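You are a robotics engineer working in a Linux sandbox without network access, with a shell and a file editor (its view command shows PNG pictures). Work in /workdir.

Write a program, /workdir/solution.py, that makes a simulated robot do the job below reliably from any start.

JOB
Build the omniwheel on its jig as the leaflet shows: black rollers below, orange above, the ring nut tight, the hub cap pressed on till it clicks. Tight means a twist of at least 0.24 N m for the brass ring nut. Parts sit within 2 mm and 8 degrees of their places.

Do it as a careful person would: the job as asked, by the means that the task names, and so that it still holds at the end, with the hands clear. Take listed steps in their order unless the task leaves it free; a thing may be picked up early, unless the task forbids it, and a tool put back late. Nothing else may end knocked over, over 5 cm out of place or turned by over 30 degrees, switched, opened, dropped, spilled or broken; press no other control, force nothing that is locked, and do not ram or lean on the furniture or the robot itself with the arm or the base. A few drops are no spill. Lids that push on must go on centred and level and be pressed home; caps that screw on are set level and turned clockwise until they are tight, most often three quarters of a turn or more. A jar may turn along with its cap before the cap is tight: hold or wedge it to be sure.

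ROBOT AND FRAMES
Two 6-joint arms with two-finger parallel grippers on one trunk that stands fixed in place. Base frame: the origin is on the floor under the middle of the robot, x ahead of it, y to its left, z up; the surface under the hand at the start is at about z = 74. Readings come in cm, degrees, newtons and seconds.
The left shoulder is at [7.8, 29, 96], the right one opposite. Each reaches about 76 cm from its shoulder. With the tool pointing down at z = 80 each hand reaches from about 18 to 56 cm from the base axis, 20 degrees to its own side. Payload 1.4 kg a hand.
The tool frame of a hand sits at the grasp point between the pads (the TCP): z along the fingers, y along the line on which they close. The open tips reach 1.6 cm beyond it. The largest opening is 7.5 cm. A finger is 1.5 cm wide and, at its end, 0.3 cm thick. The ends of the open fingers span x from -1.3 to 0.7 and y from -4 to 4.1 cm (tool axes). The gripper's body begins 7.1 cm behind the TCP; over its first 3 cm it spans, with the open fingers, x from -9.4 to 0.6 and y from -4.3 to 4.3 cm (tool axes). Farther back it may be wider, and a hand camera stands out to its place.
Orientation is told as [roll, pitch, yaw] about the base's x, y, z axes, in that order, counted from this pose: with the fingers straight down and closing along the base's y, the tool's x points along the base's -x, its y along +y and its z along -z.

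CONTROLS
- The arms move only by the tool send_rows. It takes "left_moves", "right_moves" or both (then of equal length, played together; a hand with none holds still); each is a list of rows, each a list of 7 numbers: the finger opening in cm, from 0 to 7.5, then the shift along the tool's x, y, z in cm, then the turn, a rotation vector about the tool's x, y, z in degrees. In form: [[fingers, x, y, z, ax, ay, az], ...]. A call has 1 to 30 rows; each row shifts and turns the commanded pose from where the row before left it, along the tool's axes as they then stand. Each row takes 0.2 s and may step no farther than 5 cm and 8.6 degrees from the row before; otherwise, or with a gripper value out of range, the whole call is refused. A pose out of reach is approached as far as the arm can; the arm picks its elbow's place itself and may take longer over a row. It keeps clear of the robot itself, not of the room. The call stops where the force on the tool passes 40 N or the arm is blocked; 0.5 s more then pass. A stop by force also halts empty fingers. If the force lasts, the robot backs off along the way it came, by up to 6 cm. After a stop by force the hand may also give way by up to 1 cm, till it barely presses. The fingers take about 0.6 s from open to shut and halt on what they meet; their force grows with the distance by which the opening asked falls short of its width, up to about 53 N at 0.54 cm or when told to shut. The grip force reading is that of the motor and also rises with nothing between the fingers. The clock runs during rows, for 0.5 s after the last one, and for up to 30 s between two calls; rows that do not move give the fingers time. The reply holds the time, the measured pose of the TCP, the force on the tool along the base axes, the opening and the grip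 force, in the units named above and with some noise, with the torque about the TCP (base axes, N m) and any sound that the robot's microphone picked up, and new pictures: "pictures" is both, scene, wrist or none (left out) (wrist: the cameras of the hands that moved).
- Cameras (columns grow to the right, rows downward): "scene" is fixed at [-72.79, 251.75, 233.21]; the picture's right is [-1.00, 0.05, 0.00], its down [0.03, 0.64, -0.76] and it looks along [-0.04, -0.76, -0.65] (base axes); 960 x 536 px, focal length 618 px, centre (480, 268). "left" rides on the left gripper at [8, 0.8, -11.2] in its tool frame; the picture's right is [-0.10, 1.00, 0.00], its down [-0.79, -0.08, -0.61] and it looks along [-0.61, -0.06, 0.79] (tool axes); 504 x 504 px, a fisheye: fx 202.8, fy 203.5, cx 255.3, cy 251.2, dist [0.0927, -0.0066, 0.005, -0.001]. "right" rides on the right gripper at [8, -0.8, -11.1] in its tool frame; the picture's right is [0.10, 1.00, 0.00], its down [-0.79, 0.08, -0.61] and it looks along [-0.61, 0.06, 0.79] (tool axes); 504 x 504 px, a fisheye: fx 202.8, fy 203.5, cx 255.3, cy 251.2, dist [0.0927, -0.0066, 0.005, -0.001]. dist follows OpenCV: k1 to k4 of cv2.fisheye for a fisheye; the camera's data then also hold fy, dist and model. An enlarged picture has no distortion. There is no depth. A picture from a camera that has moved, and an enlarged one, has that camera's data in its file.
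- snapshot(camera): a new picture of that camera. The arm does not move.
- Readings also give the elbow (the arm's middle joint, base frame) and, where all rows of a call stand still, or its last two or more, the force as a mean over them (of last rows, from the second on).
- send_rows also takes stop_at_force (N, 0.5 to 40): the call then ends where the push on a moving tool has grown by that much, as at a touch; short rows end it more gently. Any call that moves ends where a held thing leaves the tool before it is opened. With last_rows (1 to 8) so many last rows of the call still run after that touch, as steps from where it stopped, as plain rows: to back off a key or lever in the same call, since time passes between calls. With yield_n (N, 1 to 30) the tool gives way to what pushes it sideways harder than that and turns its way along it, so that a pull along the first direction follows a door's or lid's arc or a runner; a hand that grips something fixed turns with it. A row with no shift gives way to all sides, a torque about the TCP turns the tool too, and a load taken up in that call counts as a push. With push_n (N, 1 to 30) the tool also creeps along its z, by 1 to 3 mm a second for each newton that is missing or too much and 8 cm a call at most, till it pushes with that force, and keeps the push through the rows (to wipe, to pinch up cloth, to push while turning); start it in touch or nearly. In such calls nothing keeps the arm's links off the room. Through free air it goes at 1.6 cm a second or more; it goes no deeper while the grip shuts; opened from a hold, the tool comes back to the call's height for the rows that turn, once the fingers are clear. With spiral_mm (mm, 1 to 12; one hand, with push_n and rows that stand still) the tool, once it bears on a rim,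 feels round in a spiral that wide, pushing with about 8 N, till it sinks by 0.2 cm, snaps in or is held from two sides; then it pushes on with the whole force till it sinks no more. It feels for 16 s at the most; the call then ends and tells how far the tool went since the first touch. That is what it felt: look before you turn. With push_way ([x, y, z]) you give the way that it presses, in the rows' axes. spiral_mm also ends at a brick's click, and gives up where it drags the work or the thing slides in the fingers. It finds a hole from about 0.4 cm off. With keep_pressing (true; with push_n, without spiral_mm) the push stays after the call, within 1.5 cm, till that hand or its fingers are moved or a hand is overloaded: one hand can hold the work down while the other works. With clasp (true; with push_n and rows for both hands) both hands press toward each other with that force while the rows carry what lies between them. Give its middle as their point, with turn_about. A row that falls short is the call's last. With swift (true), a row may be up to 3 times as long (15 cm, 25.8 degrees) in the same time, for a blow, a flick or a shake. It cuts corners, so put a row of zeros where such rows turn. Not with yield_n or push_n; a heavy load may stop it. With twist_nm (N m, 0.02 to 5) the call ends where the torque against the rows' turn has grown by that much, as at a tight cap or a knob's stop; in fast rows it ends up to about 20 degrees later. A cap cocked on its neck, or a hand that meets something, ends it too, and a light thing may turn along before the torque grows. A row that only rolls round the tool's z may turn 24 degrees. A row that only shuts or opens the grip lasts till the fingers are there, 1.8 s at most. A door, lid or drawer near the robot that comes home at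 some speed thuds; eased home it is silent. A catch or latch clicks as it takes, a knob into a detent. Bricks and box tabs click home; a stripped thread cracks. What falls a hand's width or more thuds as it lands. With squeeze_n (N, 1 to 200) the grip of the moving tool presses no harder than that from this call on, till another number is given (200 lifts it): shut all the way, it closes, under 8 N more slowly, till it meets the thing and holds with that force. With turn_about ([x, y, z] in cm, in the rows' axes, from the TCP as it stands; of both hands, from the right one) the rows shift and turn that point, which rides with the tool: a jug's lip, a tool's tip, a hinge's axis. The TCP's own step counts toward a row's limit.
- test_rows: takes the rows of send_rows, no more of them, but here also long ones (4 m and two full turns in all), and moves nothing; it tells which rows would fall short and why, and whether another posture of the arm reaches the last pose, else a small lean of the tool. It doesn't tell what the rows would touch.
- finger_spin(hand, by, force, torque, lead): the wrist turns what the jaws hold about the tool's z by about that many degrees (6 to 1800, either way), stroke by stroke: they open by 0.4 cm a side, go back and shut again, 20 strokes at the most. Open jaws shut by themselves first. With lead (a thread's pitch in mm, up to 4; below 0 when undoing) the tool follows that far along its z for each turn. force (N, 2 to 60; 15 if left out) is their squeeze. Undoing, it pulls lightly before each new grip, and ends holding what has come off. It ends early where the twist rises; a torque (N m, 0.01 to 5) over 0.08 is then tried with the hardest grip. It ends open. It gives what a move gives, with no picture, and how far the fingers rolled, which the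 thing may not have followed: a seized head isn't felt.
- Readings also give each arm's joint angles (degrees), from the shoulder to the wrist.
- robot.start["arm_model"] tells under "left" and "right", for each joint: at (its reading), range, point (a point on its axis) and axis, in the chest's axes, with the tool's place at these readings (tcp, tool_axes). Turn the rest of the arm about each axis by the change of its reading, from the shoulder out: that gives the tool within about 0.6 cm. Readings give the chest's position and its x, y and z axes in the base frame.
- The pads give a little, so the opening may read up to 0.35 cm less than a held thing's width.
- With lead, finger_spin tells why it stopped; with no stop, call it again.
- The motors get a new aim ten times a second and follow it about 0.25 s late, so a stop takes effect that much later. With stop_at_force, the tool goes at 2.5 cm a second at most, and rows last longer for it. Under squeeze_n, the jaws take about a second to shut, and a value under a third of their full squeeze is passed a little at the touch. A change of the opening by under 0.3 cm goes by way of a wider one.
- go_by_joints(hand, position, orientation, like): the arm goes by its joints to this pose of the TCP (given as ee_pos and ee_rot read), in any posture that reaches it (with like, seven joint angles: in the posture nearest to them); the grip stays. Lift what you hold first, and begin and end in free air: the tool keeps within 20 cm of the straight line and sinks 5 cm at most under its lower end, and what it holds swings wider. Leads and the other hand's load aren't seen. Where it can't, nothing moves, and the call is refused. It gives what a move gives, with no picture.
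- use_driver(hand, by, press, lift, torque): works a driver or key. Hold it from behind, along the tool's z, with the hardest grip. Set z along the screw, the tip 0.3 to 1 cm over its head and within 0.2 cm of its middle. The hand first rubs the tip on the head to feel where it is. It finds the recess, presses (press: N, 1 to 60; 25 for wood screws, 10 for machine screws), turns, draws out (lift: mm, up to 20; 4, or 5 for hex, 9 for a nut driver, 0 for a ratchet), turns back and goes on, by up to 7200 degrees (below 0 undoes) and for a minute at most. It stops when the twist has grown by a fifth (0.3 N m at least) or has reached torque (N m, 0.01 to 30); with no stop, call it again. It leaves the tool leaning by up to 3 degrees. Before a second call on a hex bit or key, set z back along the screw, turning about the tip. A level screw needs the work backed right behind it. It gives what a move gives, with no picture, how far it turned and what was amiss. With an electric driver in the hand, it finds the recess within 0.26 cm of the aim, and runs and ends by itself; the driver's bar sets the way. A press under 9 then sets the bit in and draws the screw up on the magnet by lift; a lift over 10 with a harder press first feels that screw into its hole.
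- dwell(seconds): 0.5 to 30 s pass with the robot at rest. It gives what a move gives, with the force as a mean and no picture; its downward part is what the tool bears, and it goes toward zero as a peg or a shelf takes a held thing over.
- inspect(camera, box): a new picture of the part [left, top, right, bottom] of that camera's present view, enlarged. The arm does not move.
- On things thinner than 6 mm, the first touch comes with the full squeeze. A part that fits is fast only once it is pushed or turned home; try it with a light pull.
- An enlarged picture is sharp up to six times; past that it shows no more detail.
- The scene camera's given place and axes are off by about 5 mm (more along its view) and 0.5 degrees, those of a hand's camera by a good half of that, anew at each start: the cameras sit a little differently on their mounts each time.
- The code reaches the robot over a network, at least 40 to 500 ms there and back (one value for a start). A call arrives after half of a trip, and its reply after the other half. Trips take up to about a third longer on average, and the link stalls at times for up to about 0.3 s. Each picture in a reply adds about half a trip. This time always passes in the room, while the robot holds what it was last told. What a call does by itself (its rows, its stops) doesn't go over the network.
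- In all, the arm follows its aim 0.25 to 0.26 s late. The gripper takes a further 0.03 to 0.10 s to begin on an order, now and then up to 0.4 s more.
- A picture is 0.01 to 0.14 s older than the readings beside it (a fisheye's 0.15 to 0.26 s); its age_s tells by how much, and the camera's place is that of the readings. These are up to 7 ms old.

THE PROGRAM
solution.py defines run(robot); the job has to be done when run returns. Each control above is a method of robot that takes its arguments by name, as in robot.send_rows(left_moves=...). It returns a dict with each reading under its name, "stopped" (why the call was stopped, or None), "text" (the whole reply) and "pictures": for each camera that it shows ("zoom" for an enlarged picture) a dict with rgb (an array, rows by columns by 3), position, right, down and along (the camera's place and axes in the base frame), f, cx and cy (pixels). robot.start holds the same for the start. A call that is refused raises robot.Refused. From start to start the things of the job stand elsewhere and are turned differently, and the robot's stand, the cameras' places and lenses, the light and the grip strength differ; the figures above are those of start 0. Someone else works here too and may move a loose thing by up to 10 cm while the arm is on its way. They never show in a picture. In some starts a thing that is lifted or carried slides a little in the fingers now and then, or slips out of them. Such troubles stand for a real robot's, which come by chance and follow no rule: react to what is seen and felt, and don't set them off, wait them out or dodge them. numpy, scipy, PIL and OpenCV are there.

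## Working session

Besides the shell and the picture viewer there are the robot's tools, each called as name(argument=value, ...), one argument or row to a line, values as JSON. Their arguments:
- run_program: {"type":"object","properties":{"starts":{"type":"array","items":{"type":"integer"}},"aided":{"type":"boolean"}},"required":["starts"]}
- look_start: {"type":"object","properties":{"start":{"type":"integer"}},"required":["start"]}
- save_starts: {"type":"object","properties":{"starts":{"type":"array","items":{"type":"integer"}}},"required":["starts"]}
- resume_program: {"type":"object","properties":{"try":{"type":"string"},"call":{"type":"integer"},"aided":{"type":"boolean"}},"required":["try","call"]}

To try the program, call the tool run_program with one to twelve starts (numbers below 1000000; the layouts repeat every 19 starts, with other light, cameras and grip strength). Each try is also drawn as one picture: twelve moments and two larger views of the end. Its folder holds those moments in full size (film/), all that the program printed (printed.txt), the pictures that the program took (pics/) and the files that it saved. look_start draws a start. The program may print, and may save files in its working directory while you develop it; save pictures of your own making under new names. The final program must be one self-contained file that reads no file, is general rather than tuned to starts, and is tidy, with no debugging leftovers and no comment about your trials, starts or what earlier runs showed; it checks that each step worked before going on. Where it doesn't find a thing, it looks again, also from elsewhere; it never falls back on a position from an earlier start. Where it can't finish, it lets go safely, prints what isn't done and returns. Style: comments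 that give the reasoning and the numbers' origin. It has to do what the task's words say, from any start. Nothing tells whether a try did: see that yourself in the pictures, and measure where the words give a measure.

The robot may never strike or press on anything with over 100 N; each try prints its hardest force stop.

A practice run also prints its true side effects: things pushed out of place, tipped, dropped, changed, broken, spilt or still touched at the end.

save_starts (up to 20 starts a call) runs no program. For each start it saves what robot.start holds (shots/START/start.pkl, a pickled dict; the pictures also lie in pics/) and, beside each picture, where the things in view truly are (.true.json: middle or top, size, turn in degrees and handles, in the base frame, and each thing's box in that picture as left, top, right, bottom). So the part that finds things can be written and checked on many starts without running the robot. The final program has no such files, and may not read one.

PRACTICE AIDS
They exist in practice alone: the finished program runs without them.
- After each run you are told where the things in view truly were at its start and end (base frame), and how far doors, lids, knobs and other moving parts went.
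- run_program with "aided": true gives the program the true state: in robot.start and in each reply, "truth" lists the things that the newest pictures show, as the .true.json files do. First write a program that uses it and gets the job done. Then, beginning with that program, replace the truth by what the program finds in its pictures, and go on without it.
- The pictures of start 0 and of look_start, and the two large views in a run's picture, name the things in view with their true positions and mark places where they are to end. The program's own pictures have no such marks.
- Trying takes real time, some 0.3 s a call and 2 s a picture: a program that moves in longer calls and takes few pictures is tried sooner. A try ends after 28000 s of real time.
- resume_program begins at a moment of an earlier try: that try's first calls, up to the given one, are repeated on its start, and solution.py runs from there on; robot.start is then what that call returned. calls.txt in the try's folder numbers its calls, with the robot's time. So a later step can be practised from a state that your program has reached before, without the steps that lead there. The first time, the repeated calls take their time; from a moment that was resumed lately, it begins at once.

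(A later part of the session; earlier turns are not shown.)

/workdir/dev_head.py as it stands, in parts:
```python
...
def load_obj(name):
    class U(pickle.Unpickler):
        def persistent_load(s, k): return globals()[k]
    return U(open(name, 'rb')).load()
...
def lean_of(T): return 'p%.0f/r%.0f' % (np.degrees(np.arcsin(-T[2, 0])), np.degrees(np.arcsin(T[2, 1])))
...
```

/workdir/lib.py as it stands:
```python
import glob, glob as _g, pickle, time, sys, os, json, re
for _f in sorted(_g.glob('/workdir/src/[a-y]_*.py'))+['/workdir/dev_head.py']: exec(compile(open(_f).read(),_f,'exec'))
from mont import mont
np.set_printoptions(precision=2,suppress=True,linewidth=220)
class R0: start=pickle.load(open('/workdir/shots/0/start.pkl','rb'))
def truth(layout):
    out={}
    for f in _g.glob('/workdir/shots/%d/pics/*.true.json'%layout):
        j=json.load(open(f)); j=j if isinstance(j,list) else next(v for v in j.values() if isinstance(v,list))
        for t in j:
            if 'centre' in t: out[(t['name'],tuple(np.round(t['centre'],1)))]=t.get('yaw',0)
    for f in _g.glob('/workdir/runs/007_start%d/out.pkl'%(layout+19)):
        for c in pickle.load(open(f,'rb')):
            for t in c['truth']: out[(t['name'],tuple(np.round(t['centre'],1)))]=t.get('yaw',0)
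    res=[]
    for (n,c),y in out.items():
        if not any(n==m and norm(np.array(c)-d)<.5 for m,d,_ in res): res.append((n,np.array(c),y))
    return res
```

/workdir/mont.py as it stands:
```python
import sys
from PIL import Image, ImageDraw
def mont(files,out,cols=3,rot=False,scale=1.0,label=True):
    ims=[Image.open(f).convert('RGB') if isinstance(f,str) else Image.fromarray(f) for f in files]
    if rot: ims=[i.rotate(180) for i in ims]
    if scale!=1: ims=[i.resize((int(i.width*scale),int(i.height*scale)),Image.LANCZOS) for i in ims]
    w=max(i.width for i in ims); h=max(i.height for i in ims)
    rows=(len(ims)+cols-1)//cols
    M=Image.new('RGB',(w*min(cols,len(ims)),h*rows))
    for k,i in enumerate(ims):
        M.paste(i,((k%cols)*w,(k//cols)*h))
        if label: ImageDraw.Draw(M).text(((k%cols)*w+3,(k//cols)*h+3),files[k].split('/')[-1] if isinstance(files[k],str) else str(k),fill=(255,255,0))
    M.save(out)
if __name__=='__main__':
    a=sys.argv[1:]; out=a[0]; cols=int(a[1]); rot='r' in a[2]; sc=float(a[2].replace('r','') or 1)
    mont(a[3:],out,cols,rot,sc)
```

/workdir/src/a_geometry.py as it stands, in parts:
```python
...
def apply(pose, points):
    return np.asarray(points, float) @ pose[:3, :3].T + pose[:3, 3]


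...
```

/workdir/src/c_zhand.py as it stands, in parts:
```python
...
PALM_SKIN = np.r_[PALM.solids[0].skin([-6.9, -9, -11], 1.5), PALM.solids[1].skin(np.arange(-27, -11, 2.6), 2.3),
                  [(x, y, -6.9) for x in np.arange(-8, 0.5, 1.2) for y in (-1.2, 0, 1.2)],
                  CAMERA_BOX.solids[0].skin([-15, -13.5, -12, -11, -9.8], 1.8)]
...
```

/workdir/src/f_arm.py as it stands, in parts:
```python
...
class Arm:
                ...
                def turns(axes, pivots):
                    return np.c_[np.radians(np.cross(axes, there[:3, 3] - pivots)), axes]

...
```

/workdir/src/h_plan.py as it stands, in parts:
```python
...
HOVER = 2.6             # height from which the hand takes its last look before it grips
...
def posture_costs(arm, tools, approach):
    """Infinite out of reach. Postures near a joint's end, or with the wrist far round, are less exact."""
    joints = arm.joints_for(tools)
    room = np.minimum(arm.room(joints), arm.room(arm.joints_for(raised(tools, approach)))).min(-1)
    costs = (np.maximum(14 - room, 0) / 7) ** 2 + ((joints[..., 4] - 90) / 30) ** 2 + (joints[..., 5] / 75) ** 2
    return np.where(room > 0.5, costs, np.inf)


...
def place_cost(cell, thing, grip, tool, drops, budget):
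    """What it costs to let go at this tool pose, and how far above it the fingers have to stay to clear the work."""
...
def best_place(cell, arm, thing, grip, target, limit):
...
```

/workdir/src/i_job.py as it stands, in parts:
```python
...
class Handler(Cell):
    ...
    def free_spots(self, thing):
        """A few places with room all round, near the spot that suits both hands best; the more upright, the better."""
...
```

View /workdir/my/a1.jpg

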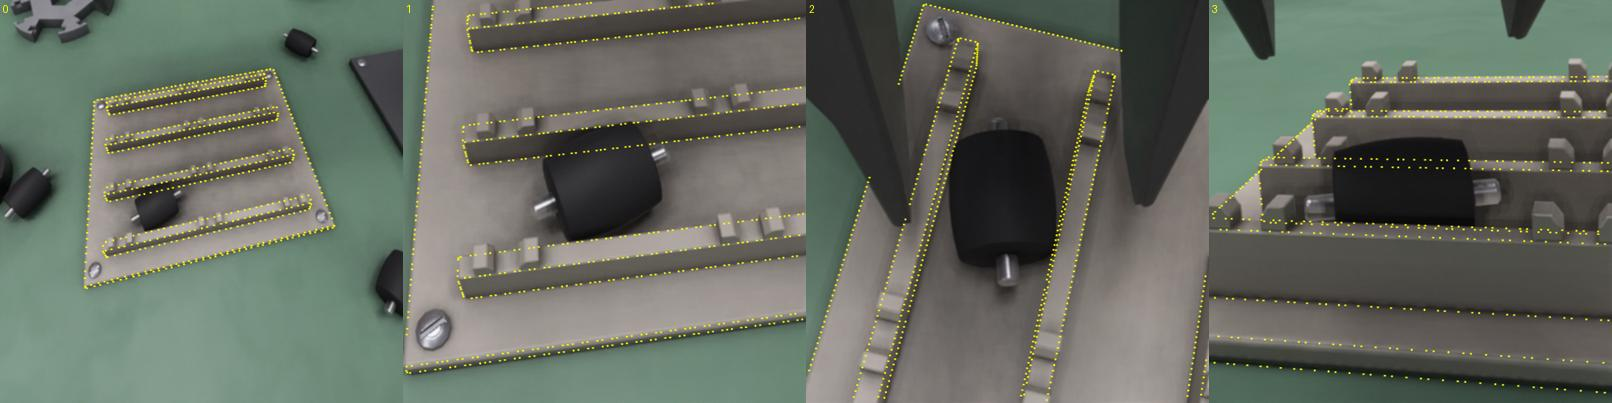

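```bash
cd /workdir && awk -F'[][ ]' '($2>=211 && $2<=241)' runs/033_start18/notes.txt | cut -c1-150; python - <<'E'
import pickle
L=pickle.load(open('runs/033_start18/log.pkl','rb'))
for l in L:
    if l[0]=='call' and l[1] in (216,217,218,219,220,223,231,233,234,235,236,237,238,239):
        print(l[1],l[2],[(t['name'][:5],t['centre'],t['yaw'],t['tilt']) for t in l[4].get('truth',[]) if ('black' in t['name'] and t['centre'][2]>77 and t['centre'][1]<1.2) or 'grey' in t['name']])
E
python mont.py my/a1.jpg 4 0.8 $(ls runs/033_start18/o* | grep -E 'o(218|223|23[0-3]_ref|239)')
```

```text
[212 307]   work True sup [0.51 0.51 0.55 0.55 0.55] off [-0.01 -0.01 -0.02 -0.25  0.01 -0.51]
[212 307]   held True sup 0.63 off [-0.29  0.04  0.01  0.79  0.03 -0.25] gap 3.06
[212 307]   LINE at [ 0.18 -0.26  2.16] [0.23 0.52 0.59] drop 1.09
[213 309]     glide [-0.32 -0.04 -0.61] err [-0.1   0.01 -0.11] rot 0.25 F [-6.1  5.1  0.5] Tz -0.03
[214 309]   work True sup [0.54 0.54 0.53 0.53 0.53] off [-0.09 -0.08  0.11 -0.35  0.2  -0.43]
[214 309]   held True sup 0.57 off [-0.02  0.01  0.02 -0.32 -0.01  0.14] gap 3.06
[214 309]   LINE at [0.06 0.03 1.24] [ 0.16 -0.52  0.  ] drop 1.07
[215 311]     glide [-0.   -0.05  0.31] err [-0.09 -0.01 -0.21] rot 0.42 F [-0.8  0.3 -0.4] Tz -0.01
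[216 312]     glide [0.09 0.01 0.21] err [-0.04 -0.03  0.04] rot 0.18 F [-8.2  5.9 -0.2] Tz 0.02
[217 314]     glide [ 0.04  0.03 -0.52] err [ 0.04 -0.08  0.01] rot 0.14 F [-3.9  3.8  0.7] Tz 0.0
[217 314]   lowered True 1.08 wiggles 0
[218 314]   work True sup [0.52 0.52 0.53 0.53 0.53] off [-0.11 -0.05  0.14  0.44  0.96 -0.24]
[218 314]   held False sup 0.42 off [0. 0. 0. 0. 0. 0.] gap 3.06
[218 314]   LINE at [-0.07 -0.11  1.07] [-1.18  0.4  -0.07] drop 1.07
[218 314]   HEIGHT 1.07
[219 316]    fingers 3.8 -> 3.78 0.1
[223 320]   work True sup [0.51 0.5  0.54 0.54 0.54] off [-0.16  0.07  0.29 -0.43  0.65  0.65]
[223 320]   work True sup [0.54 0.54 0.58 0.58 0.57] off [-0.06 -0.02  0.19  0.09 -0.12  1.27]
[223 320] !doubt black roller 5 0.13 0.52 [ 0.13 -0.    0.52 -0.06 16.27 -0.1 ]
[223 320]   sits black roller 1 0.59 0.6 [-0.04 -0.02  0.03 -0.02  0.49  0.2 ]
[223 320]   sits black roller 2 0.6 0.59 [ 0.02  0.01  0.   -0.05  0.3   0.5 ]
[229 328]   work True sup [0.53 0.54 0.57 0.57 0.57] off [-0.19 -0.07 -0.04  0.01  0.05  0.99]
[229 328]   work True sup [0.54 0.55 0.58 0.58 0.57] off [-0.11  0.03  0.2  -0.17  0.45  0.92]
[229 328]   work True sup [0.49 0.48 0.51 0.51 0.51] off [ 0.03  0.31  0.13 -0.49  0.43  0.9 ]
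[229 328] !doubt black roller 5 0.11 0.33 [ 0.1  -0.01  0.5  -0.04  5.78  3.72]
[229 328] NOT SEATED black roller
[230 328]  refine black roller left True sup 0.68 moved [ 0.01  0.13  0.04 -0.02  1.12 -0.28] at [51.76 -0.89 78.7 ]
[230 328] PLAN black roller [51.76 -0.89 78.7 ] right w 2.0 open 3.5 drop 0.22 p27/r29 p36/r42 seat 4 [ 0.22 -3.99  4.17] 0.6s
[234 341]  refine black roller right True sup 0.59 moved [ 0.04 -0.13 -0.2   0.17  0.43  0.07] at [51.81 -1.02 78.5 ]
[235 342]     glide [-0.22 -0.06 -1.63] err [ 0.05 -0.02  0.08] rot 0.32 F [-8.1 -2.   0.8] Tz -0.02
[236 345]     glide [-0.05  0.02 -1.78] err [ 0.04  0.03 -0.  ] rot 0.26 F [ 8.5  1.6 -0.9] Tz 0.05
[237 347]    fingers 0 -> 1.87 15.7
[239 352]   work False sup [0.2  0.2  0.11 0.12 0.13] off False
[239 352] !lineup none
[241 354]   work False sup [0.19 0.18 0.14 0.14 0.14] off False
[241 354] !lineup none
[241 354] !NOT INSERTED
[241 354] END real 399 wait 296
216 send_rows [('grey ', [48.0, -0.1, 77.7], 150.0, 0), ('black', [51.3, -2.1, 79.8], 59.0, 4)]
217 send_rows [('grey ', [48.0, -0.1, 77.8], 150.0, 1), ('black', [51.4, -2.1, 79.3], 59.0, 4)]
218 inspect [('grey ', [48.0, -0.1, 77.8], 150.0, 1), ('black', [51.4, -2.1, 79.3], 59.0, 4)]
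219 send_rows [('grey ', [48.0, 0.0, 77.8], 151.0, 0), ('black', [51.6, -1.8, 78.6], 61.0, 23)]
220 send_rows [('grey ', [48.0, 0.0, 77.7], 151.0, 0), ('black', [51.6, -1.8, 78.6], 61.0, 23)]
223 inspect [('grey ', [48.0, 0.0, 77.7], 151.0, 0), ('black', [51.6, -1.8, 78.6], 61.0, 23)]
231 send_rows [('grey ', [48.0, 0.0, 77.7], 151.0, 0), ('black', [51.6, -1.8, 78.6], 61.0, 23)]
233 send_rows [('grey ', [48.0, 0.0, 77.7], 151.0, 0), ('black', [51.6, -1.8, 78.6], 61.0, 23)]
234 inspect [('grey ', [48.0, 0.0, 77.7], 151.0, 0), ('black', [51.6, -1.8, 78.6], 61.0, 23)]
235 send_rows [('grey ', [48.0, 0.0, 77.7], 151.0, 0), ('black', [51.6, -1.8, 78.6], 61.0, 23)]
236 send_rows [('grey ', [48.0, 0.0, 77.7], 151.0, 0), ('black', [51.6, -1.8, 78.6], 61.0, 23)]
237 send_rows [('grey ', [48.0, -0.1, 77.8], 151.0, 0), ('black', [51.6, -1.9, 78.6], 61.0, 24)]
238 send_rows [('grey ', [48.0, -0.1, 78.2], 150.0, 10), ('black', [47.8, -4.1, 80.1], 0.0, 26)]
239 inspect [('grey ', [48.0, -0.1, 78.2], 150.0, 10), ('black', [47.8, -4.1, 80.1], 0.0, 26)]
```

View /workdir/my/a1.jpg

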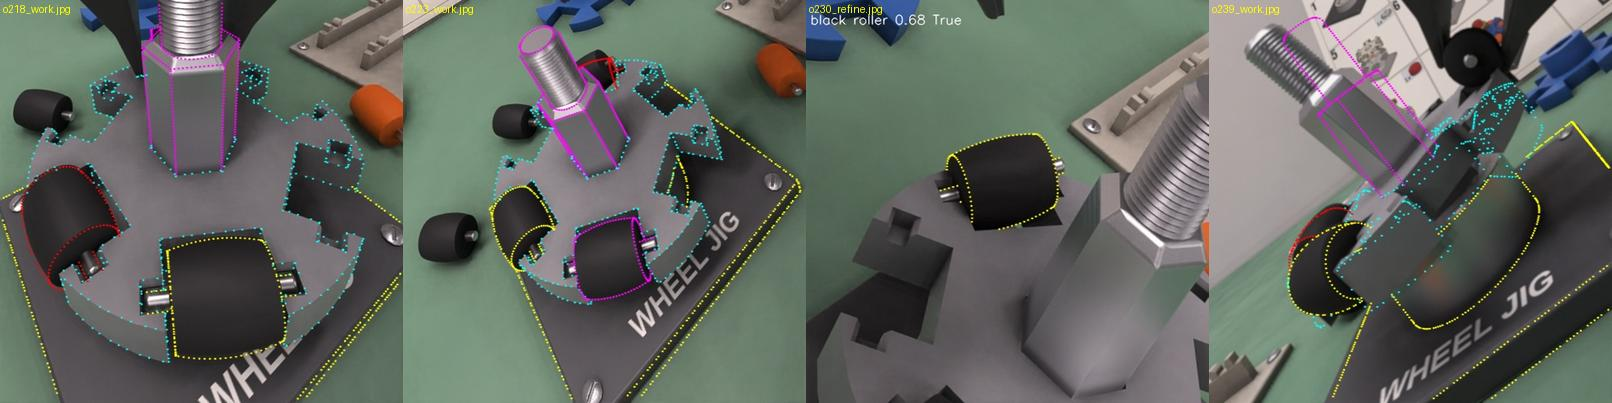

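```bash
cd /workdir && ls runs/033_start18/*.pkl | tail -40 | grep -E 'inst|state' | tr '\n' ' '; cat > t31.py <<'E'
from lib import *
c,arm,place=load_obj('runs/033_start18/inst237.pkl'); th=c.held
th.pose=place.tool@c.in_hand
sp=c.free_spots(th); print(th.kind.looks.index(th.look),np.array(sp.seats)[::5,:3,3],sp.costs[::5])
tools=np.asarray(sp.seats)[:,None]@th.kind.turns@c.grip.tool
pc=posture_costs(arm,tools,HOVER); print(pc.min(1)); k=np.unravel_index(pc.argmin(),pc.shape); T=tools[k]; print(lean_of(T),place_cost(c,th,c.grip,T,sp.drops,50))
print(best_place(c,arm,th,c.grip,sp,98)[0], apply(T,PALM_SKIN)[:,2].min())
E
python t31.py; python - <<'E'
import re,glob,numpy as np
np.set_printoptions(precision=2,suppress=True,linewidth=200)
R={}
for run in sorted(glob.glob('/workdir/runs/03[23]_start*')):
    w=None
    for l in open(run+'/notes.txt'):
        if 'PLAN' in l and 'NONE' not in l: m=re.search(r' w (\S+) open \S+ drop \S+ (\S+)',l); w=m[1]
        elif 'held True' in l and w:
            R.setdefault(w,[]).append([float(x) for x in re.search(r'off \[(.*?)\]',l)[1].split()]+[int(run.split('start')[1])]); w=None
for w,r in R.items():
    r=np.array(r); print(w,len(r),'mean',r[:,:6].mean(0),'sd',r[:,:6].std(0),'max',np.abs(r[:,:6]).max(0))
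r=np.array(R['3.2']); print(r[:,[0,2,6]].T)
E
```

```text
runs/033_start18/state076.pkl runs/033_start18/state111.pkl runs/033_start18/state127.pkl runs/033_start18/state158.pkl runs/033_start18/state181.pkl runs/033_start18/state203.pkl runs/033_start18/state229.pkl 0 [[ 33.    3.   75. ]
 [ 30.5  -5.   75. ]
 [ 35.5  11.   75. ]
 [ 30.  -13.   75. ]
 [ 37.5 -16.   75. ]
 [ 28.5  15.   75. ]] [np.float64(11.060660171779821), np.float64(11.858258593414813), np.float64(12.752839443193155), np.float64(13.579455265819089), np.float64(14.01753966999705), np.float64(14.192627457812105)]
[0.2  4.62 2.21 0.09 0.98 0.41 5.31 2.1  0.05 1.67 0.16 4.57 2.44 0.14 0.69 2.14 4.61 2.5  2.62 3.52 2.12 4.44 0.75 0.12 4.24 0.46 3.67  inf 0.57 0.9 ]
p51/r12 (np.float64(inf), np.float64(0.035840043573770686))
98 73.50346598298789
2.2 18 mean [-0.09 -0.   -0.09  0.   -0.53 -0.05] sd [0.11 0.01 0.13 0.13 0.74 0.24] max [0.35 0.02 0.3  0.32 2.33 0.52]
5.71 33 mean [-0.04 -0.   -0.04  0.   -0.05  0.03] sd [0.09 0.   0.1  0.1  0.28 0.09] max [0.19 0.01 0.3  0.25 1.15 0.19]
2.0 163 mean [-0.04 -0.   -0.04  0.03  0.38  0.02] sd [0.09 0.01 0.08 0.33 0.51 0.25] max [0.29 0.02 0.3  1.15 2.3  1.01]
3.2 35 mean [-0.11  0.   -0.    0.77  0.11  0.07] sd [0.14 0.02 0.11 2.62 0.64 1.68] max [0.44 0.04 0.21 6.61 1.95 4.71]
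3.5 14 mean [-0.09  0.01 -0.02 -0.1  -0.03  0.06] sd [0.14 0.01 0.17 0.13 0.51 0.12] max [0.28 0.02 0.55 0.28 1.63 0.32]
3.36 14 mean [-0.15  0.    0.11 -0.02 -0.31  0.01] sd [0.08 0.01 0.09 0.12 0.2  0.04] max [0.29 0.01 0.28 0.29 0.69 0.08]
2.4 14 mean [-0.11 -0.    0.03  0.68  0.12 -0.15] sd [0.09 0.01 0.06 0.65 1.03 0.21] max [0.24 0.02 0.19 1.54 2.26 0.54]
[[-0.26 -0.23 -0.12 -0.   -0.04 -0.38  0.11 -0.18 -0.13 -0.08 -0.12 -0.32 -0.03 -0.24 -0.22  0.15  0.04  0.03 -0.19  0.2  -0.   -0.13  0.03 -0.29  0.02 -0.04 -0.15 -0.16 -0.22 -0.11 -0.17 -0.12
  -0.   -0.44 -0.12]
 [-0.17 -0.12  0.07  0.15 -0.05 -0.11 -0.    0.09  0.06  0.21  0.06 -0.13 -0.21 -0.1   0.06 -0.04 -0.15  0.04  0.14  0.   -0.06  0.16  0.06  0.01 -0.15 -0.15 -0.12  0.03 -0.09  0.03  0.13  0.18
   0.15  0.06 -0.06]
 [ 1.    1.   15.   15.    2.    2.    3.    4.    4.    4.    5.    8.    8.   11.   11.   12.   14.   14.   16.   16.   17.   17.   17.   18.    2.    2.    2.    7.    7.    7.    7.    7.
   9.    9.    9.  ]]
```

```bash
cd /workdir && ls src && wc -l src/* && cat src/a_geometry.py src/b_shapes.py src/c_parts.py src/c_zhand.py src/c_zkinds.py
```

```text
a_geometry.py
b_shapes.py
c_parts.py
c_zhand.py
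c_zkinds.py
d_vision.py
e_colours.py
f_arm.py
g_cell.py
h_plan.py
i_job.py
j_build.py
    90 src/a_geometry.py
   194 src/b_shapes.py
    42 src/c_parts.py
    31 src/c_zhand.py
   113 src/c_zkinds.py
   204 src/d_vision.py
   106 src/e_colours.py
   320 src/f_arm.py
   335 src/g_cell.py
   153 src/h_plan.py
   124 src/i_job.py
   326 src/j_build.py
  2038 total
from collections import namedtuple
from contextlib import suppress
from copy import copy
from itertools import product

import cv2
import numpy as np
from scipy.spatial.transform import Rotation

TABLE_Z = 74.0


class Unfinished(Exception):
    """The job can't go on; the text tells why."""


class Slipped(Exception):
    """The part is no longer between the fingers."""


# ---------------------------------------------------------------- poses (4 x 4, cm, degrees)

def shift(x=0.0, y=0.0, z=0.0):
    pose = np.eye(4)
    pose[:3, 3] = x, y, z
    return pose


def _turn(i, j, degrees):
    pose = np.eye(4)
    c, s = np.cos(np.radians(degrees)), np.sin(np.radians(degrees))
    pose[i, i], pose[i, j], pose[j, i], pose[j, j] = c, -s, s, c
    return pose


def rx(degrees):
    return _turn(1, 2, degrees)


def ry(degrees):
    return _turn(2, 0, degrees)


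def rz(degrees):
    return _turn(0, 1, degrees)


def inv(pose):
    out = np.eye(4)
    out[:3, :3] = pose[:3, :3].T
    out[:3, 3] = -pose[:3, 3] @ pose[:3, :3]
    return out


def apply(pose, points):
    return np.asarray(points, float) @ pose[:3, :3].T + pose[:3, 3]


def nudged(pose, step):
    """The pose shifted by step[:3] and turned about its own origin by step[3:], in outer axes."""
    out = pose.copy()
    out[:3, :3] = cv2.Rodrigues(np.radians(np.asarray(step[3:], float)))[0] @ pose[:3, :3]
    out[:3, 3] += step[:3]
    return out


def difference(start, goal):
    """The step for which nudged(start, step) is the goal."""
    turn = Rotation.from_matrix(goal[:3, :3] @ start[:3, :3].T).as_rotvec(degrees=True)
    return np.r_[goal[:3, 3] - start[:3, 3], turn]


def norm(vectors):
    return np.linalg.norm(vectors, axis=-1)


def unit(vectors):
    return vectors / np.maximum(norm(vectors), 1e-9)[..., None]


def yaw_of(pose):
    return np.degrees(np.arctan2(pose[1, 0], pose[0, 0]))


def tilt_of(pose):
    return np.degrees(np.arccos(np.clip(pose[2, 2], -1, 1)))


def wrapped(angle, period=360.0):
    return (angle + period / 2) % period - period / 2


# ---------------------------------------------------------------- solid models

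EDGE_STEP = 0.1     # spacing of the points on a model's edges


class Section:
    """A flat figure (loops round its pieces and its holes) with a table of distances."""
    CELL, BORDER = 0.02, 1.5

    def __init__(self, loops):
        self.low = np.vstack(loops).min(0) - self.BORDER
        size = ((np.vstack(loops).max(0) + self.BORDER - self.low) / self.CELL).astype(int) + 1
        mask = np.zeros(size[::-1], np.uint8)
        cv2.fillPoly(mask, [np.int32((loop - self.low) / self.CELL * 16) for loop in loops], 1, shift=4)
        self.table = self.CELL * (cv2.distanceTransform(1 - mask, cv2.DIST_L2, 5)
                                  - cv2.distanceTransform(mask, cv2.DIST_L2, 5) + 0.5)

    def distance(self, u, v):
        rows, columns = self.table.shape
        column = np.clip((u - self.low[0]) / self.CELL + 0.5, 0, columns - 1).astype(int)
        row = np.clip((v - self.low[1]) / self.CELL + 0.5, 0, rows - 1).astype(int)
        return self.table[row, column]


def along_path(corners):
    """Evenly spaced points on a chain of straight lines: rows of place and direction."""
    legs = np.diff(corners, axis=0)
    ends = np.r_[0, np.cumsum(norm(legs))]
    count = max(1, round(ends[-1] / EDGE_STEP))
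    way = (np.arange(count) + 0.5) * ends[-1] / count
    leg = np.searchsorted(ends, way) - 1
    directions = unit(legs)[leg]
    return np.c_[corners[leg] + directions * (way - ends[leg])[:, None], directions]


def around_loop(loop, z):
    return along_path(np.c_[np.r_[loop, loop[:1]], np.full(len(loop) + 1, z)])


def polar(radius, degrees):
    angles = np.radians(degrees)
    return radius * np.c_[np.cos(angles), np.sin(angles)]


def circle(radius):
    return polar(radius, np.arange(0, 360, 5))


def hexagon(across_flats):
    """Two of its flats face along x."""
    return polar(across_flats / np.sqrt(3), np.arange(30, 360, 60))


def rectangle(x0, x1, y0, y1):
    return np.array([[x0, y0], [x1, y0], [x1, y1], [x0, y1]], float)


class Prism:
    """A flat figure drawn out along z."""

    def __init__(self, loops, bottom, top, frame=np.eye(4)):
        self.section, self.bottom, self.top, self.frame = Section(loops), bottom, top, frame
        edges = [around_loop(loop, z) for loop in loops for z in (bottom, top)]
        for loop in loops:
            sides = unit(loop - np.roll(loop, 1, 0))
            sharp = (sides * np.roll(sides, -1, 0)).sum(1) < 0.8
            edges += [along_path(np.array([[x, y, bottom], [x, y, top]])) for x, y in loop[sharp]]
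        self.edges = np.vstack(edges)

    def distance(self, points):
        x, y, z = np.moveaxis(points, -1, 0)
        return np.maximum(self.section.distance(x, y), np.maximum(self.bottom - z, z - self.top))

    def outline(self, eye):
        return np.zeros((0, 6))


class Turned:
    """A body of revolution about z, from its outer profile of (radius, z) and its bore's radius."""

    def __init__(self, profile, bore=0.0, frame=np.eye(4)):
        profile = np.array(profile, float)
        self.frame = frame
        (first, bottom), (last, top) = profile[0], profile[-1]
        inner = bore or -1.0
        self.section = Section([np.r_[profile, [[inner, top], [inner, bottom]]]])
        rings = [(first, bottom), (last, top)] + ([(bore, bottom), (bore, top)] if bore else [])
        self.edges = np.vstack([around_loop(circle(radius), z) for radius, z in rings])
        self.flank = along_path(profile)

    def distance(self, points):
        x, y, z = np.moveaxis(points, -1, 0)
        return self.section.distance(np.hypot(x, y), z)

    def outline(self, eye):
        """Where the lines of sight from the eye graze the flank."""
        r, z, dr, dz = self.flank.T
        cosine = (r + dr / dz * (eye[2] - z)) / max(np.hypot(eye[0], eye[1]), 1e-6)
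        grazed = np.abs(cosine) < 0.9
        sides = []
        for sign in (-1, 1):
            angle = np.arctan2(eye[1], eye[0]) + sign * np.arccos(np.clip(cosine, -1, 1))
            c, s = np.cos(angle), np.sin(angle)
            points = np.c_[r * c, r * s, z]
            directions = unit(np.cross(np.c_[dz * c, dz * s, -dr], eye - points))
            sides.append(np.c_[points, directions][grazed])
        return np.vstack(sides)


class Lofted:
    """A body whose cross-sections are rectangles, from rows of (z, x0, x1, y0, y1) with rising z."""

    def __init__(self, sections, frame=np.eye(4)):
        self.sections, self.frame = np.array(sections, float), frame
        rings = np.array([np.c_[rectangle(*row[1:]), np.full(4, row[0])] for row in self.sections])
        self.edges = np.vstack([along_path(rings[:, corner]) for corner in range(4)]
                               + [around_loop(rings[-1, :, :2], rings[-1, 0, 2])])

    def bounds(self, z):
        return [np.interp(z, self.sections[:, 0], column) for column in self.sections.T[1:]]

    def distance(self, points):
        x, y, z = np.moveaxis(points, -1, 0)
        x0, x1, y0, y1 = self.bounds(z)
        return np.max([x0 - x, x - x1, y0 - y, y - y1, self.sections[0, 0] - z, z - self.sections[-1, 0]], axis=0)

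    def outline(self, eye):
        return np.zeros((0, 6))

    def skin(self, heights, spacings):
        """Points round the cross-sections at these heights."""
        points = []
        for z, spacing in np.broadcast(heights, spacings):
            corners = np.c_[rectangle(*self.bounds(z)), np.full(4, z)]
            for a, b in zip(corners, np.roll(corners, 1, 0)):
                points.extend(np.linspace(a, b, int(np.ceil(norm(b - a) / spacing)), endpoint=False))
        return np.array(points)


def moved_edges(pose, edges):
    return np.c_[apply(pose, edges[:, :3]), edges[:, 3:] @ pose[:3, :3].T]


class Shape:
    """A union of solids. Of the unseen ones only the outline of a round flank is looked for."""

    def __init__(self, *solids, unseen=()):
        self.solids = (*solids, *unseen)
        edges = np.vstack([moved_edges(solid.frame, solid.edges) for solid in solids])
        self.middle = (edges[:, :3].min(0) + edges[:, :3].max(0)) / 2
        self.radius = norm(edges[:, :3] - self.middle).max()
        # Where two solids merely join, half or all of a small ring round the edge is inside.
        first = unit(np.cross(edges[:, 3:], [0.36, 0.48, 0.8]))
        second = np.cross(edges[:, 3:], first)
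        ring = np.stack([edges[:, :3] + a * first + b * second for a, b in polar(0.12, np.arange(0, 360, 10))])
        buried = (self.distance(ring) < 0).mean(0)
        self.edges = edges[(np.abs(buried - 0.5) > 0.08) & (buried < 0.85)]

    def distance(self, points):
        """Signed distance from the surface; exact enough up to Section.BORDER."""
        return np.min([solid.distance(apply(inv(solid.frame), points)) for solid in self.solids], axis=0)

    def edges_from(self, eye):
        outlines = [moved_edges(solid.frame, solid.outline(apply(inv(solid.frame), eye))) for solid in self.solids]
        return np.vstack([self.edges] + outlines)


class Group:
    """Bodies that are fitted to a picture as one shape."""

    def __init__(self, bodies):
        self.bodies = bodies
        middles = np.array([apply(pose, shape.middle) for shape, pose in bodies])
        self.middle = middles.mean(0)
        self.radius = max(norm(middles - self.middle) + [shape.radius for shape, _ in bodies])

    def distance(self, points):
        return clearance(points, self.bodies)

    def edges_from(self, eye):
        return np.vstack([moved_edges(pose, shape.edges_from(apply(inv(pose), eye))) for shape, pose in self.bodies])


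def clearance(points, bodies):
    """Each point's distance from the nearest of the bodies, which are pairs of shape and pose."""
    gaps = np.full(points.shape[:-1], Section.BORDER)
    for shape, pose in bodies:
        offset = points - apply(pose, shape.middle)
        near = np.einsum("...i,...i", offset, offset) < (shape.radius + Section.BORDER) ** 2
        if near.any():
            gaps[near] = np.minimum(gaps[near], shape.distance(apply(inv(pose), points[near])))
    return gaps


# ---------------------------------------------------------------- the parts, measured in close-up pictures

DISC_RADIUS, POCKET_FLOOR, POCKET_HALF = 4.8, 2.855, 1.2
AXLE_RADIUS, SLOT_HALF, SLOT_END, SLOT_DEPTH = 4.0, 0.3, 1.68, 0.46
BORE, PIN_RADIUS = 2.25, 0.18


def star(slots, turned=0):
    """A disc's outline: six pockets, the first along x, with or without the slots for the pins."""
    wall = [(POCKET_FLOOR, POCKET_HALF)]
    if slots:
        inner, outer = AXLE_RADIUS - SLOT_HALF, AXLE_RADIUS + SLOT_HALF
        wall += [(inner, POCKET_HALF), (inner, SLOT_END), (outer, SLOT_END), (outer, POCKET_HALF)]
    wall = np.array(wall)
    corner = np.degrees(np.arcsin(POCKET_HALF / DISC_RADIUS))
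    next_wall = (wall[::-1] * [1, -1]) @ rz(60)[:2, :2].T
    sixth = np.r_[wall, polar(DISC_RADIUS, np.linspace(corner, 60 - corner, 9)), next_wall]
    return [np.vstack([sixth @ rz(turned + 60 * k)[:2, :2].T for k in range(6)]), hexagon(BORE)]


def slotted_layer(bottom, top, turned=0):
    return Prism(star(False, turned), bottom, top - SLOT_DEPTH), Prism(star(True, turned), top - SLOT_DEPTH, top)


JIG = Shape(Prism([rectangle(-5, 5, -5.5, 5.5)], 0, 0.8), Turned([(2.8, 0.8), (2.8, 2.4)]),
            Prism([circle(2.8), hexagon(3.8)], 2.4, 3.0, rz(30)))
JIG.edges = JIG.edges[(norm(JIG.edges[:, :2]) > 2.5) | (JIG.edges[:, 2] > 2.99)]    # of the socket, only the rim is crisp
GREY = Shape(*slotted_layer(0, 1.3))
WHITE = Shape(Prism(star(False), 0, 0.85), *slotted_layer(0.85, 2.15, 30))
BLUE = Shape(Prism(star(False, 30), 0, 0.9), Prism([circle(1.9), hexagon(BORE)], 0.9, 2.5))
HUB = Shape(Prism([hexagon(3.4)], 0, 0.62), Prism([hexagon(2.2)], 0.62, 5.5), Turned([(0.77, 5.5), (0.77, 8.18), (0.65, 8.32)]))
# A roller's axis is its x. The steel pins mirror their surroundings, so their ends aren't looked for.
BARREL = Turned([(1 - 0.115 * z ** 2, z) for z in np.linspace(-1.05, 1.05, 12)], frame=ry(90))
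ROLLER = Shape(BARREL, unseen=[Turned([(PIN_RADIUS, -1.6), (PIN_RADIUS, 1.6)], frame=ry(90))])
NUT = Shape(Turned([(1.68, 0), (1.68, 0.9)], 0.835))
CAP = Shape(Turned([(1.2, 0), (1.2, 0.6)], 0.8), Turned([(1.2, 0.6), (1.2, 1.04), (1.06, 1.2)]))
RIBS = (-4.3, -1.5, 1.5, 4.3)
RACK = Shape(Prism([rectangle(-5.55, 5.55, -7.15, 7.15)], 0, 0.4),
             Prism([rectangle(x - 0.17, x + 0.17, -6, 6) for x in RIBS], 0.4, 1.0),
             unseen=[Prism([rectangle(x - 0.17, x + 0.17, y - 0.7, y + 0.7) for x in RIBS for y in (-5, 0, 5)], 1.0, 1.4)])


# ---------------------------------------------------------------- the hand, in its tool frame

DOWN = np.diag([-1.0, 1.0, -1.0, 1.0])      # the tool with roll, pitch and yaw at zero
TIP, WIDEST = 1.6, 7.5
# A finger with its pad at y = 0, fitted to the hand cameras' pictures: a wedge whose back slopes by 41 degrees.
FINGER_SOLID = Lofted([(-5.4, -6.52, 0.6, 0.32, 2.505), (-0.98, -2.85, 0.6, 0.069, 0.717), (TIP, -0.62, 0.6, 0, 0.277)])
FINGER_ROOT = Lofted([(-8.0, -9.4, 0.7, 0.3, 2.9), (-6.2, -9.4, 0.7, 0.3, 2.9), (-5.4, -6.5, 0.6, 0.3, 2.5)])
FINGER = Shape(FINGER_SOLID, unseen=[FINGER_ROOT])
PALM = Shape(Lofted([(-11, -9.4, 0.9, -4.5, 4.5), (-6.9, -9.4, 0.9, -4.5, 4.5)]),      # the gripper's body
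             Lofted([(-27, -7.8, -1.0, -3.4, 3.4), (-11, -7.8, -1.0, -3.4, 3.4)]))     # the wrist
CAMERA_BOX = Shape(Lofted([(-15, -1, 10.2, -2.6, 2.6), (-12, 5.5, 10.5, -2.6, 2.6), (-9.8, 8, 9.7, -2.6, 2.6)]))
FINGER_SKIN = np.r_[FINGER_SOLID.skin([TIP, 1.3, 0.9, 0.5, 0, -0.5, -1, -1.8, -2.7, -3.6, -4.5],
                                      [0.25, 0.3, 0.4, 0.5, 0.5, 0.6, 0.7, 0.9, 1, 1, 1]),
                    FINGER_ROOT.skin([-5.4, -6.2, -8], 1.2), [(-9.4, y, -4.85) for y in (0.3, 1.6, 2.9)]]
PALM_SKIN = np.r_[PALM.solids[0].skin([-6.9, -9, -11], 1.5), PALM.solids[1].skin(np.arange(-27, -11, 2.6), 2.3),
                  [(x, y, -6.9) for x in np.arange(-8, 0.5, 1.2) for y in (-1.2, 0, 1.2)],
                  CAMERA_BOX.solids[0].skin([-15, -13.5, -12, -11, -9.8], 1.8)]
MIRROR = np.diag([1.0, -1.0, 1.0, 1.0])
OPEN_FINGERS = Shape(*[Lofted(FINGER_SOLID.sections, side @ shift(y=WIDEST / 2)) for side in (np.eye(4), MIRROR)])


def hand_bodies(tool, gap):
    """The parts of a hand that can stand in its own camera's view."""
    return [(FINGER, tool @ shift(y=gap / 2)), (FINGER, tool @ MIRROR @ shift(y=gap / 2)), (PALM, tool)]


def finger_skin(gap):
    one = FINGER_SKIN + [0, gap / 2, 0]
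    return np.r_[one, one * [1, -1, 1]]


# ---------------------------------------------------------------- how each kind of thing is found, held and fitted

PAD_OUTLINE = along_path(np.array([[0.6, 0, -1], [0.6, 0, TIP], [-0.62, 0, TIP], [-2.85, 0, -1]]))[:, :3]


class Grip:
    """A way to hold a part: the tool's pose in the part's frame, and the width between the pads."""

    def __init__(self, tool, width, cost=0.0):
        self.tool, self.width, self.cost = tool, width, cost


def pitched_grips(point, yaws, depth, width, cost=0.0, pitches=(-30, -15, 0, 10, 20, 28, 35, 42, 48, 53)):
    """Grips with a level closing line and the fingertips sunk by depth below the point, evenly on both sides of it."""
    grips = []
    for pitch in pitches:
        turn = ry(-pitch) @ DOWN
        ahead, _, up = apply(turn, PAD_OUTLINE).T
        sunk = ahead[up < up.min() + depth]
        tool = shift(-(sunk.min() + sunk.max()) / 2, 0, -up.min() - depth) @ turn
        grips += [Grip(shift(*point) @ rz(yaw) @ tool, width, cost) for yaw in yaws]
    return grips


def yaws(step, span=360):
    return np.array([rz(yaw) for yaw in np.arange(0, span, step)])


class Look:
    """One way a thing may lie. spots: (height, radius of its colour, radius at which that colour has ended);
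    poses: the turns to try in a close picture; floors: the heights of what it may lie on;
    rarity: by how much this look has to fit better than the usual one to be believed."""

    def __init__(self, spots, poses, floors=(0,), rarity=0.0):
        self.spots, self.poses, self.floors, self.rarity = spots, poses, floors, rarity


class Kind:
    """turns: those that leave the part as it is. seats: its places in the frame of its holder, the part that takes it.
    mouth, entry: how far over its seat the close fit begins, and where it is clear of the work altogether.
    drops: the least and the greatest height over its seat at which it is let go. weight: in N."""

    def __init__(self, name, shape, colour, looks, count=1, turns=None, grips=(), holder=None, seats=(),
                 mouth=0.0, entry=0.0, drops=(0.0, 0.2), weight=0.1):
        self.name, self.shape, self.colour, self.looks, self.count = name, shape, colour, looks, count
        self.turns, self.grips, self.holder, self.seats = turns, grips, holder, seats
        self.mouth, self.entry, self.drops, self.weight = mouth, entry, drops, weight


SHAFT_TOP, STUD_TOP, SOCKET_DEPTH = 5.7, 8.32, 0.55
THREAD = 0.85           # the nut slides down the stud to this height over its seat; the rest takes six turns
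EASY_COST = 12          # a part that can't be picked and fitted for less is first laid ready in a better place
ONLY_TO_FETCH = 30      # the cost of a grip that is good for moving a part, but not for fitting it


def fallen_grips(pose, point, depth, width):
    """Grips for a part that lies the wrong way up. Taken at one steep pitch and set down at the opposite one, it makes a quarter turn."""
    grips = pitched_grips(point, [0, 180], depth, width, pitches=(0, 25, 38, 50))
    return [Grip(inv(pose) @ grip.tool, width, ONLY_TO_FETCH) for grip in grips]


def disc_kind(name, shape, colour, face, grips, tooth, height):
    """A disc whose seat is at this height on the hub. Pinching its nearest tooth reaches 4.6 cm farther."""
    by_tooth = pitched_grips((*polar(4.6, [tooth])[0], face), [tooth + 180], min(face - 0.25, 1), 2.57, ONLY_TO_FETCH, (35, 42, 48))
    return Kind(name, shape, colour, [Look([(face, 4.5, 5.8)], yaws(6, 60))], 1, yaws(60), grips + by_tooth,
                WHEEL_HUB, [shift(z=height)], SHAFT_TOP - height, STUD_TOP - height, weight=0.6)


def roller_kind(colour, holder, face, turned):
    """A roller is held round its barrel or by the ends of its pins. The fingers can't enter the disc, so
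    they take it by their very tips, which lets its barrel into the pocket before they open.
    Out of a tight corner it is fetched by one half of the barrel."""
    grips = pitched_grips((0, 0, 0), [0], 0.55, 2.0) + [Grip(rz(90) @ DOWN @ shift(-0.1, 0, 0.4 - TIP), 3.2)]
    for half in (-0.8, 0.8):
        grips += pitched_grips((half, 0, 0), [0], 0.55, 2.0, EASY_COST, (0, 20, 35, 48))
    turns = np.array([rz(flip) @ rx(roll) for flip in (0, 180) for roll in range(-60, 61, 6)])
    seats = [turn @ rz(turned) @ shift(AXLE_RADIUS, 0, face - SLOT_DEPTH + PIN_RADIUS) @ rz(90) for turn in yaws(60)]
    lying = Look([(1.1, 0.8, 2.2)], shift(z=1) @ yaws(12, 180), (0, 0.8, 2))
    leaning_on_a_pin = Look([], shift(z=1.38) @ yaws(20) @ ry(52), rarity=0.1)
    return Kind(colour + " roller", ROLLER, colour, [lying, leaning_on_a_pin], 6, turns, grips, holder, seats, 1.25, 1.25, (0.22, 1.0))


FIXED_JIG = Kind("jig", JIG, "dark", [Look([(0.9, 5, 7.5)], yaws(6, 180))])
FIXED_RACK = Kind("rack", RACK, "steel", [Look([(0.5, 5.5, 8.5)], yaws(4, 180))], 2)
HUB_TOPPLED = shift(3.5, 0, 1.77) @ ry(-97)
WHEEL_HUB = Kind("hub", HUB, "plain",
                 [Look([(7.6, 0.6, 2.2), (6.2, 0.6, 2.6), (0.5, 1.8, 3)], yaws(10, 60), (0, 0.8)),
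                  Look([(1.3, 4, 4.8), (1.3, 0.9, 4.8)], yaws(10) @ HUB_TOPPLED, rarity=0.05)], 1, yaws(60),
                 pitched_grips((0, 0, 5.5), [90], 1.8, 2.2) + fallen_grips(HUB_TOPPLED, (0, 0, 1.35), 0.9, 2.45)
                 + fallen_grips(HUB_TOPPLED @ rz(30), (0.5, 0, 1.4), 0.45, 2.2),
                 FIXED_JIG, [shift(z=3.0 - SOCKET_DEPTH) @ rz(30)], SOCKET_DEPTH, SOCKET_DEPTH, weight=0.8)
GREY_DISC = disc_kind("grey disc", GREY, "grey", 1.3, pitched_grips((0, 0, 1.3), [90], 0.95, 2 * POCKET_FLOOR), 30, 0.7)
WHITE_DISC = disc_kind("white disc", WHITE, "white", 2.15, pitched_grips((0, 0, 2.15), [0], 0.95, 2 * POCKET_FLOOR), 0, 2.0)
BLUE_DISC = disc_kind("blue disc", BLUE, "blue", 0.9, pitched_grips((0, 0, 2.5), [90], 1.2, 3.5), 0, 4.18)
BLACK_ROLLER = roller_kind("black", GREY_DISC, 1.3, 0)
ORANGE_ROLLER = roller_kind("orange", WHITE_DISC, 2.15, 30)
NUT_ON_EDGE = shift(0.45, 0, 1.68) @ ry(-90)
RING_NUT = Kind("ring nut", NUT, "brass",
                [Look([(0.8, 1.6, 2.6)], yaws(360), (0, 0.8, 2)), Look([], yaws(15, 180) @ NUT_ON_EDGE, rarity=0.1)], 1, yaws(10),
                pitched_grips((0, 0, 0.9), [0], 0.68, 3.36) + fallen_grips(NUT_ON_EDGE, (-0.3, 0, 1.68), 0.6, 3.36),
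                WHEEL_HUB, [shift(z=6.7)], 1.62, 1.62, (THREAD, THREAD), 0.4)
CAP_ON_EDGE, CAP_OVERTURNED = shift(0.6, 0, 1.2) @ ry(-90), shift(z=1.2) @ ry(180)
HUB_CAP = Kind("hub cap", CAP, "red",
               [Look([(1, 0.9, 2.2)], yaws(360), (0, 0.8, 2)), Look([], yaws(15) @ CAP_ON_EDGE, rarity=0.1),
                Look([], yaws(360) @ CAP_OVERTURNED)], 1, yaws(10),
               pitched_grips((0, 0, 1.2), [0], 0.85, 2.4) + fallen_grips(CAP_ON_EDGE, (-0.4, 0, 1.2), 0.6, 2.4)
               + fallen_grips(CAP_OVERTURNED, (0, 0, 1.2), 0.7, 2.4),
               WHEEL_HUB, [shift(z=7.8)], 0.55, 0.55, (0.4, 0.4))
LEAFLET = [WHEEL_HUB, GREY_DISC, BLACK_ROLLER, WHITE_DISC, ORANGE_ROLLER, BLUE_DISC, RING_NUT, HUB_CAP]
# Large things are looked for first, since they hide and carry the small ones.
SEARCH_ORDER = [FIXED_RACK, WHITE_DISC, GREY_DISC, BLUE_DISC, WHEEL_HUB, RING_NUT, HUB_CAP, ORANGE_ROLLER, BLACK_ROLLER]
```

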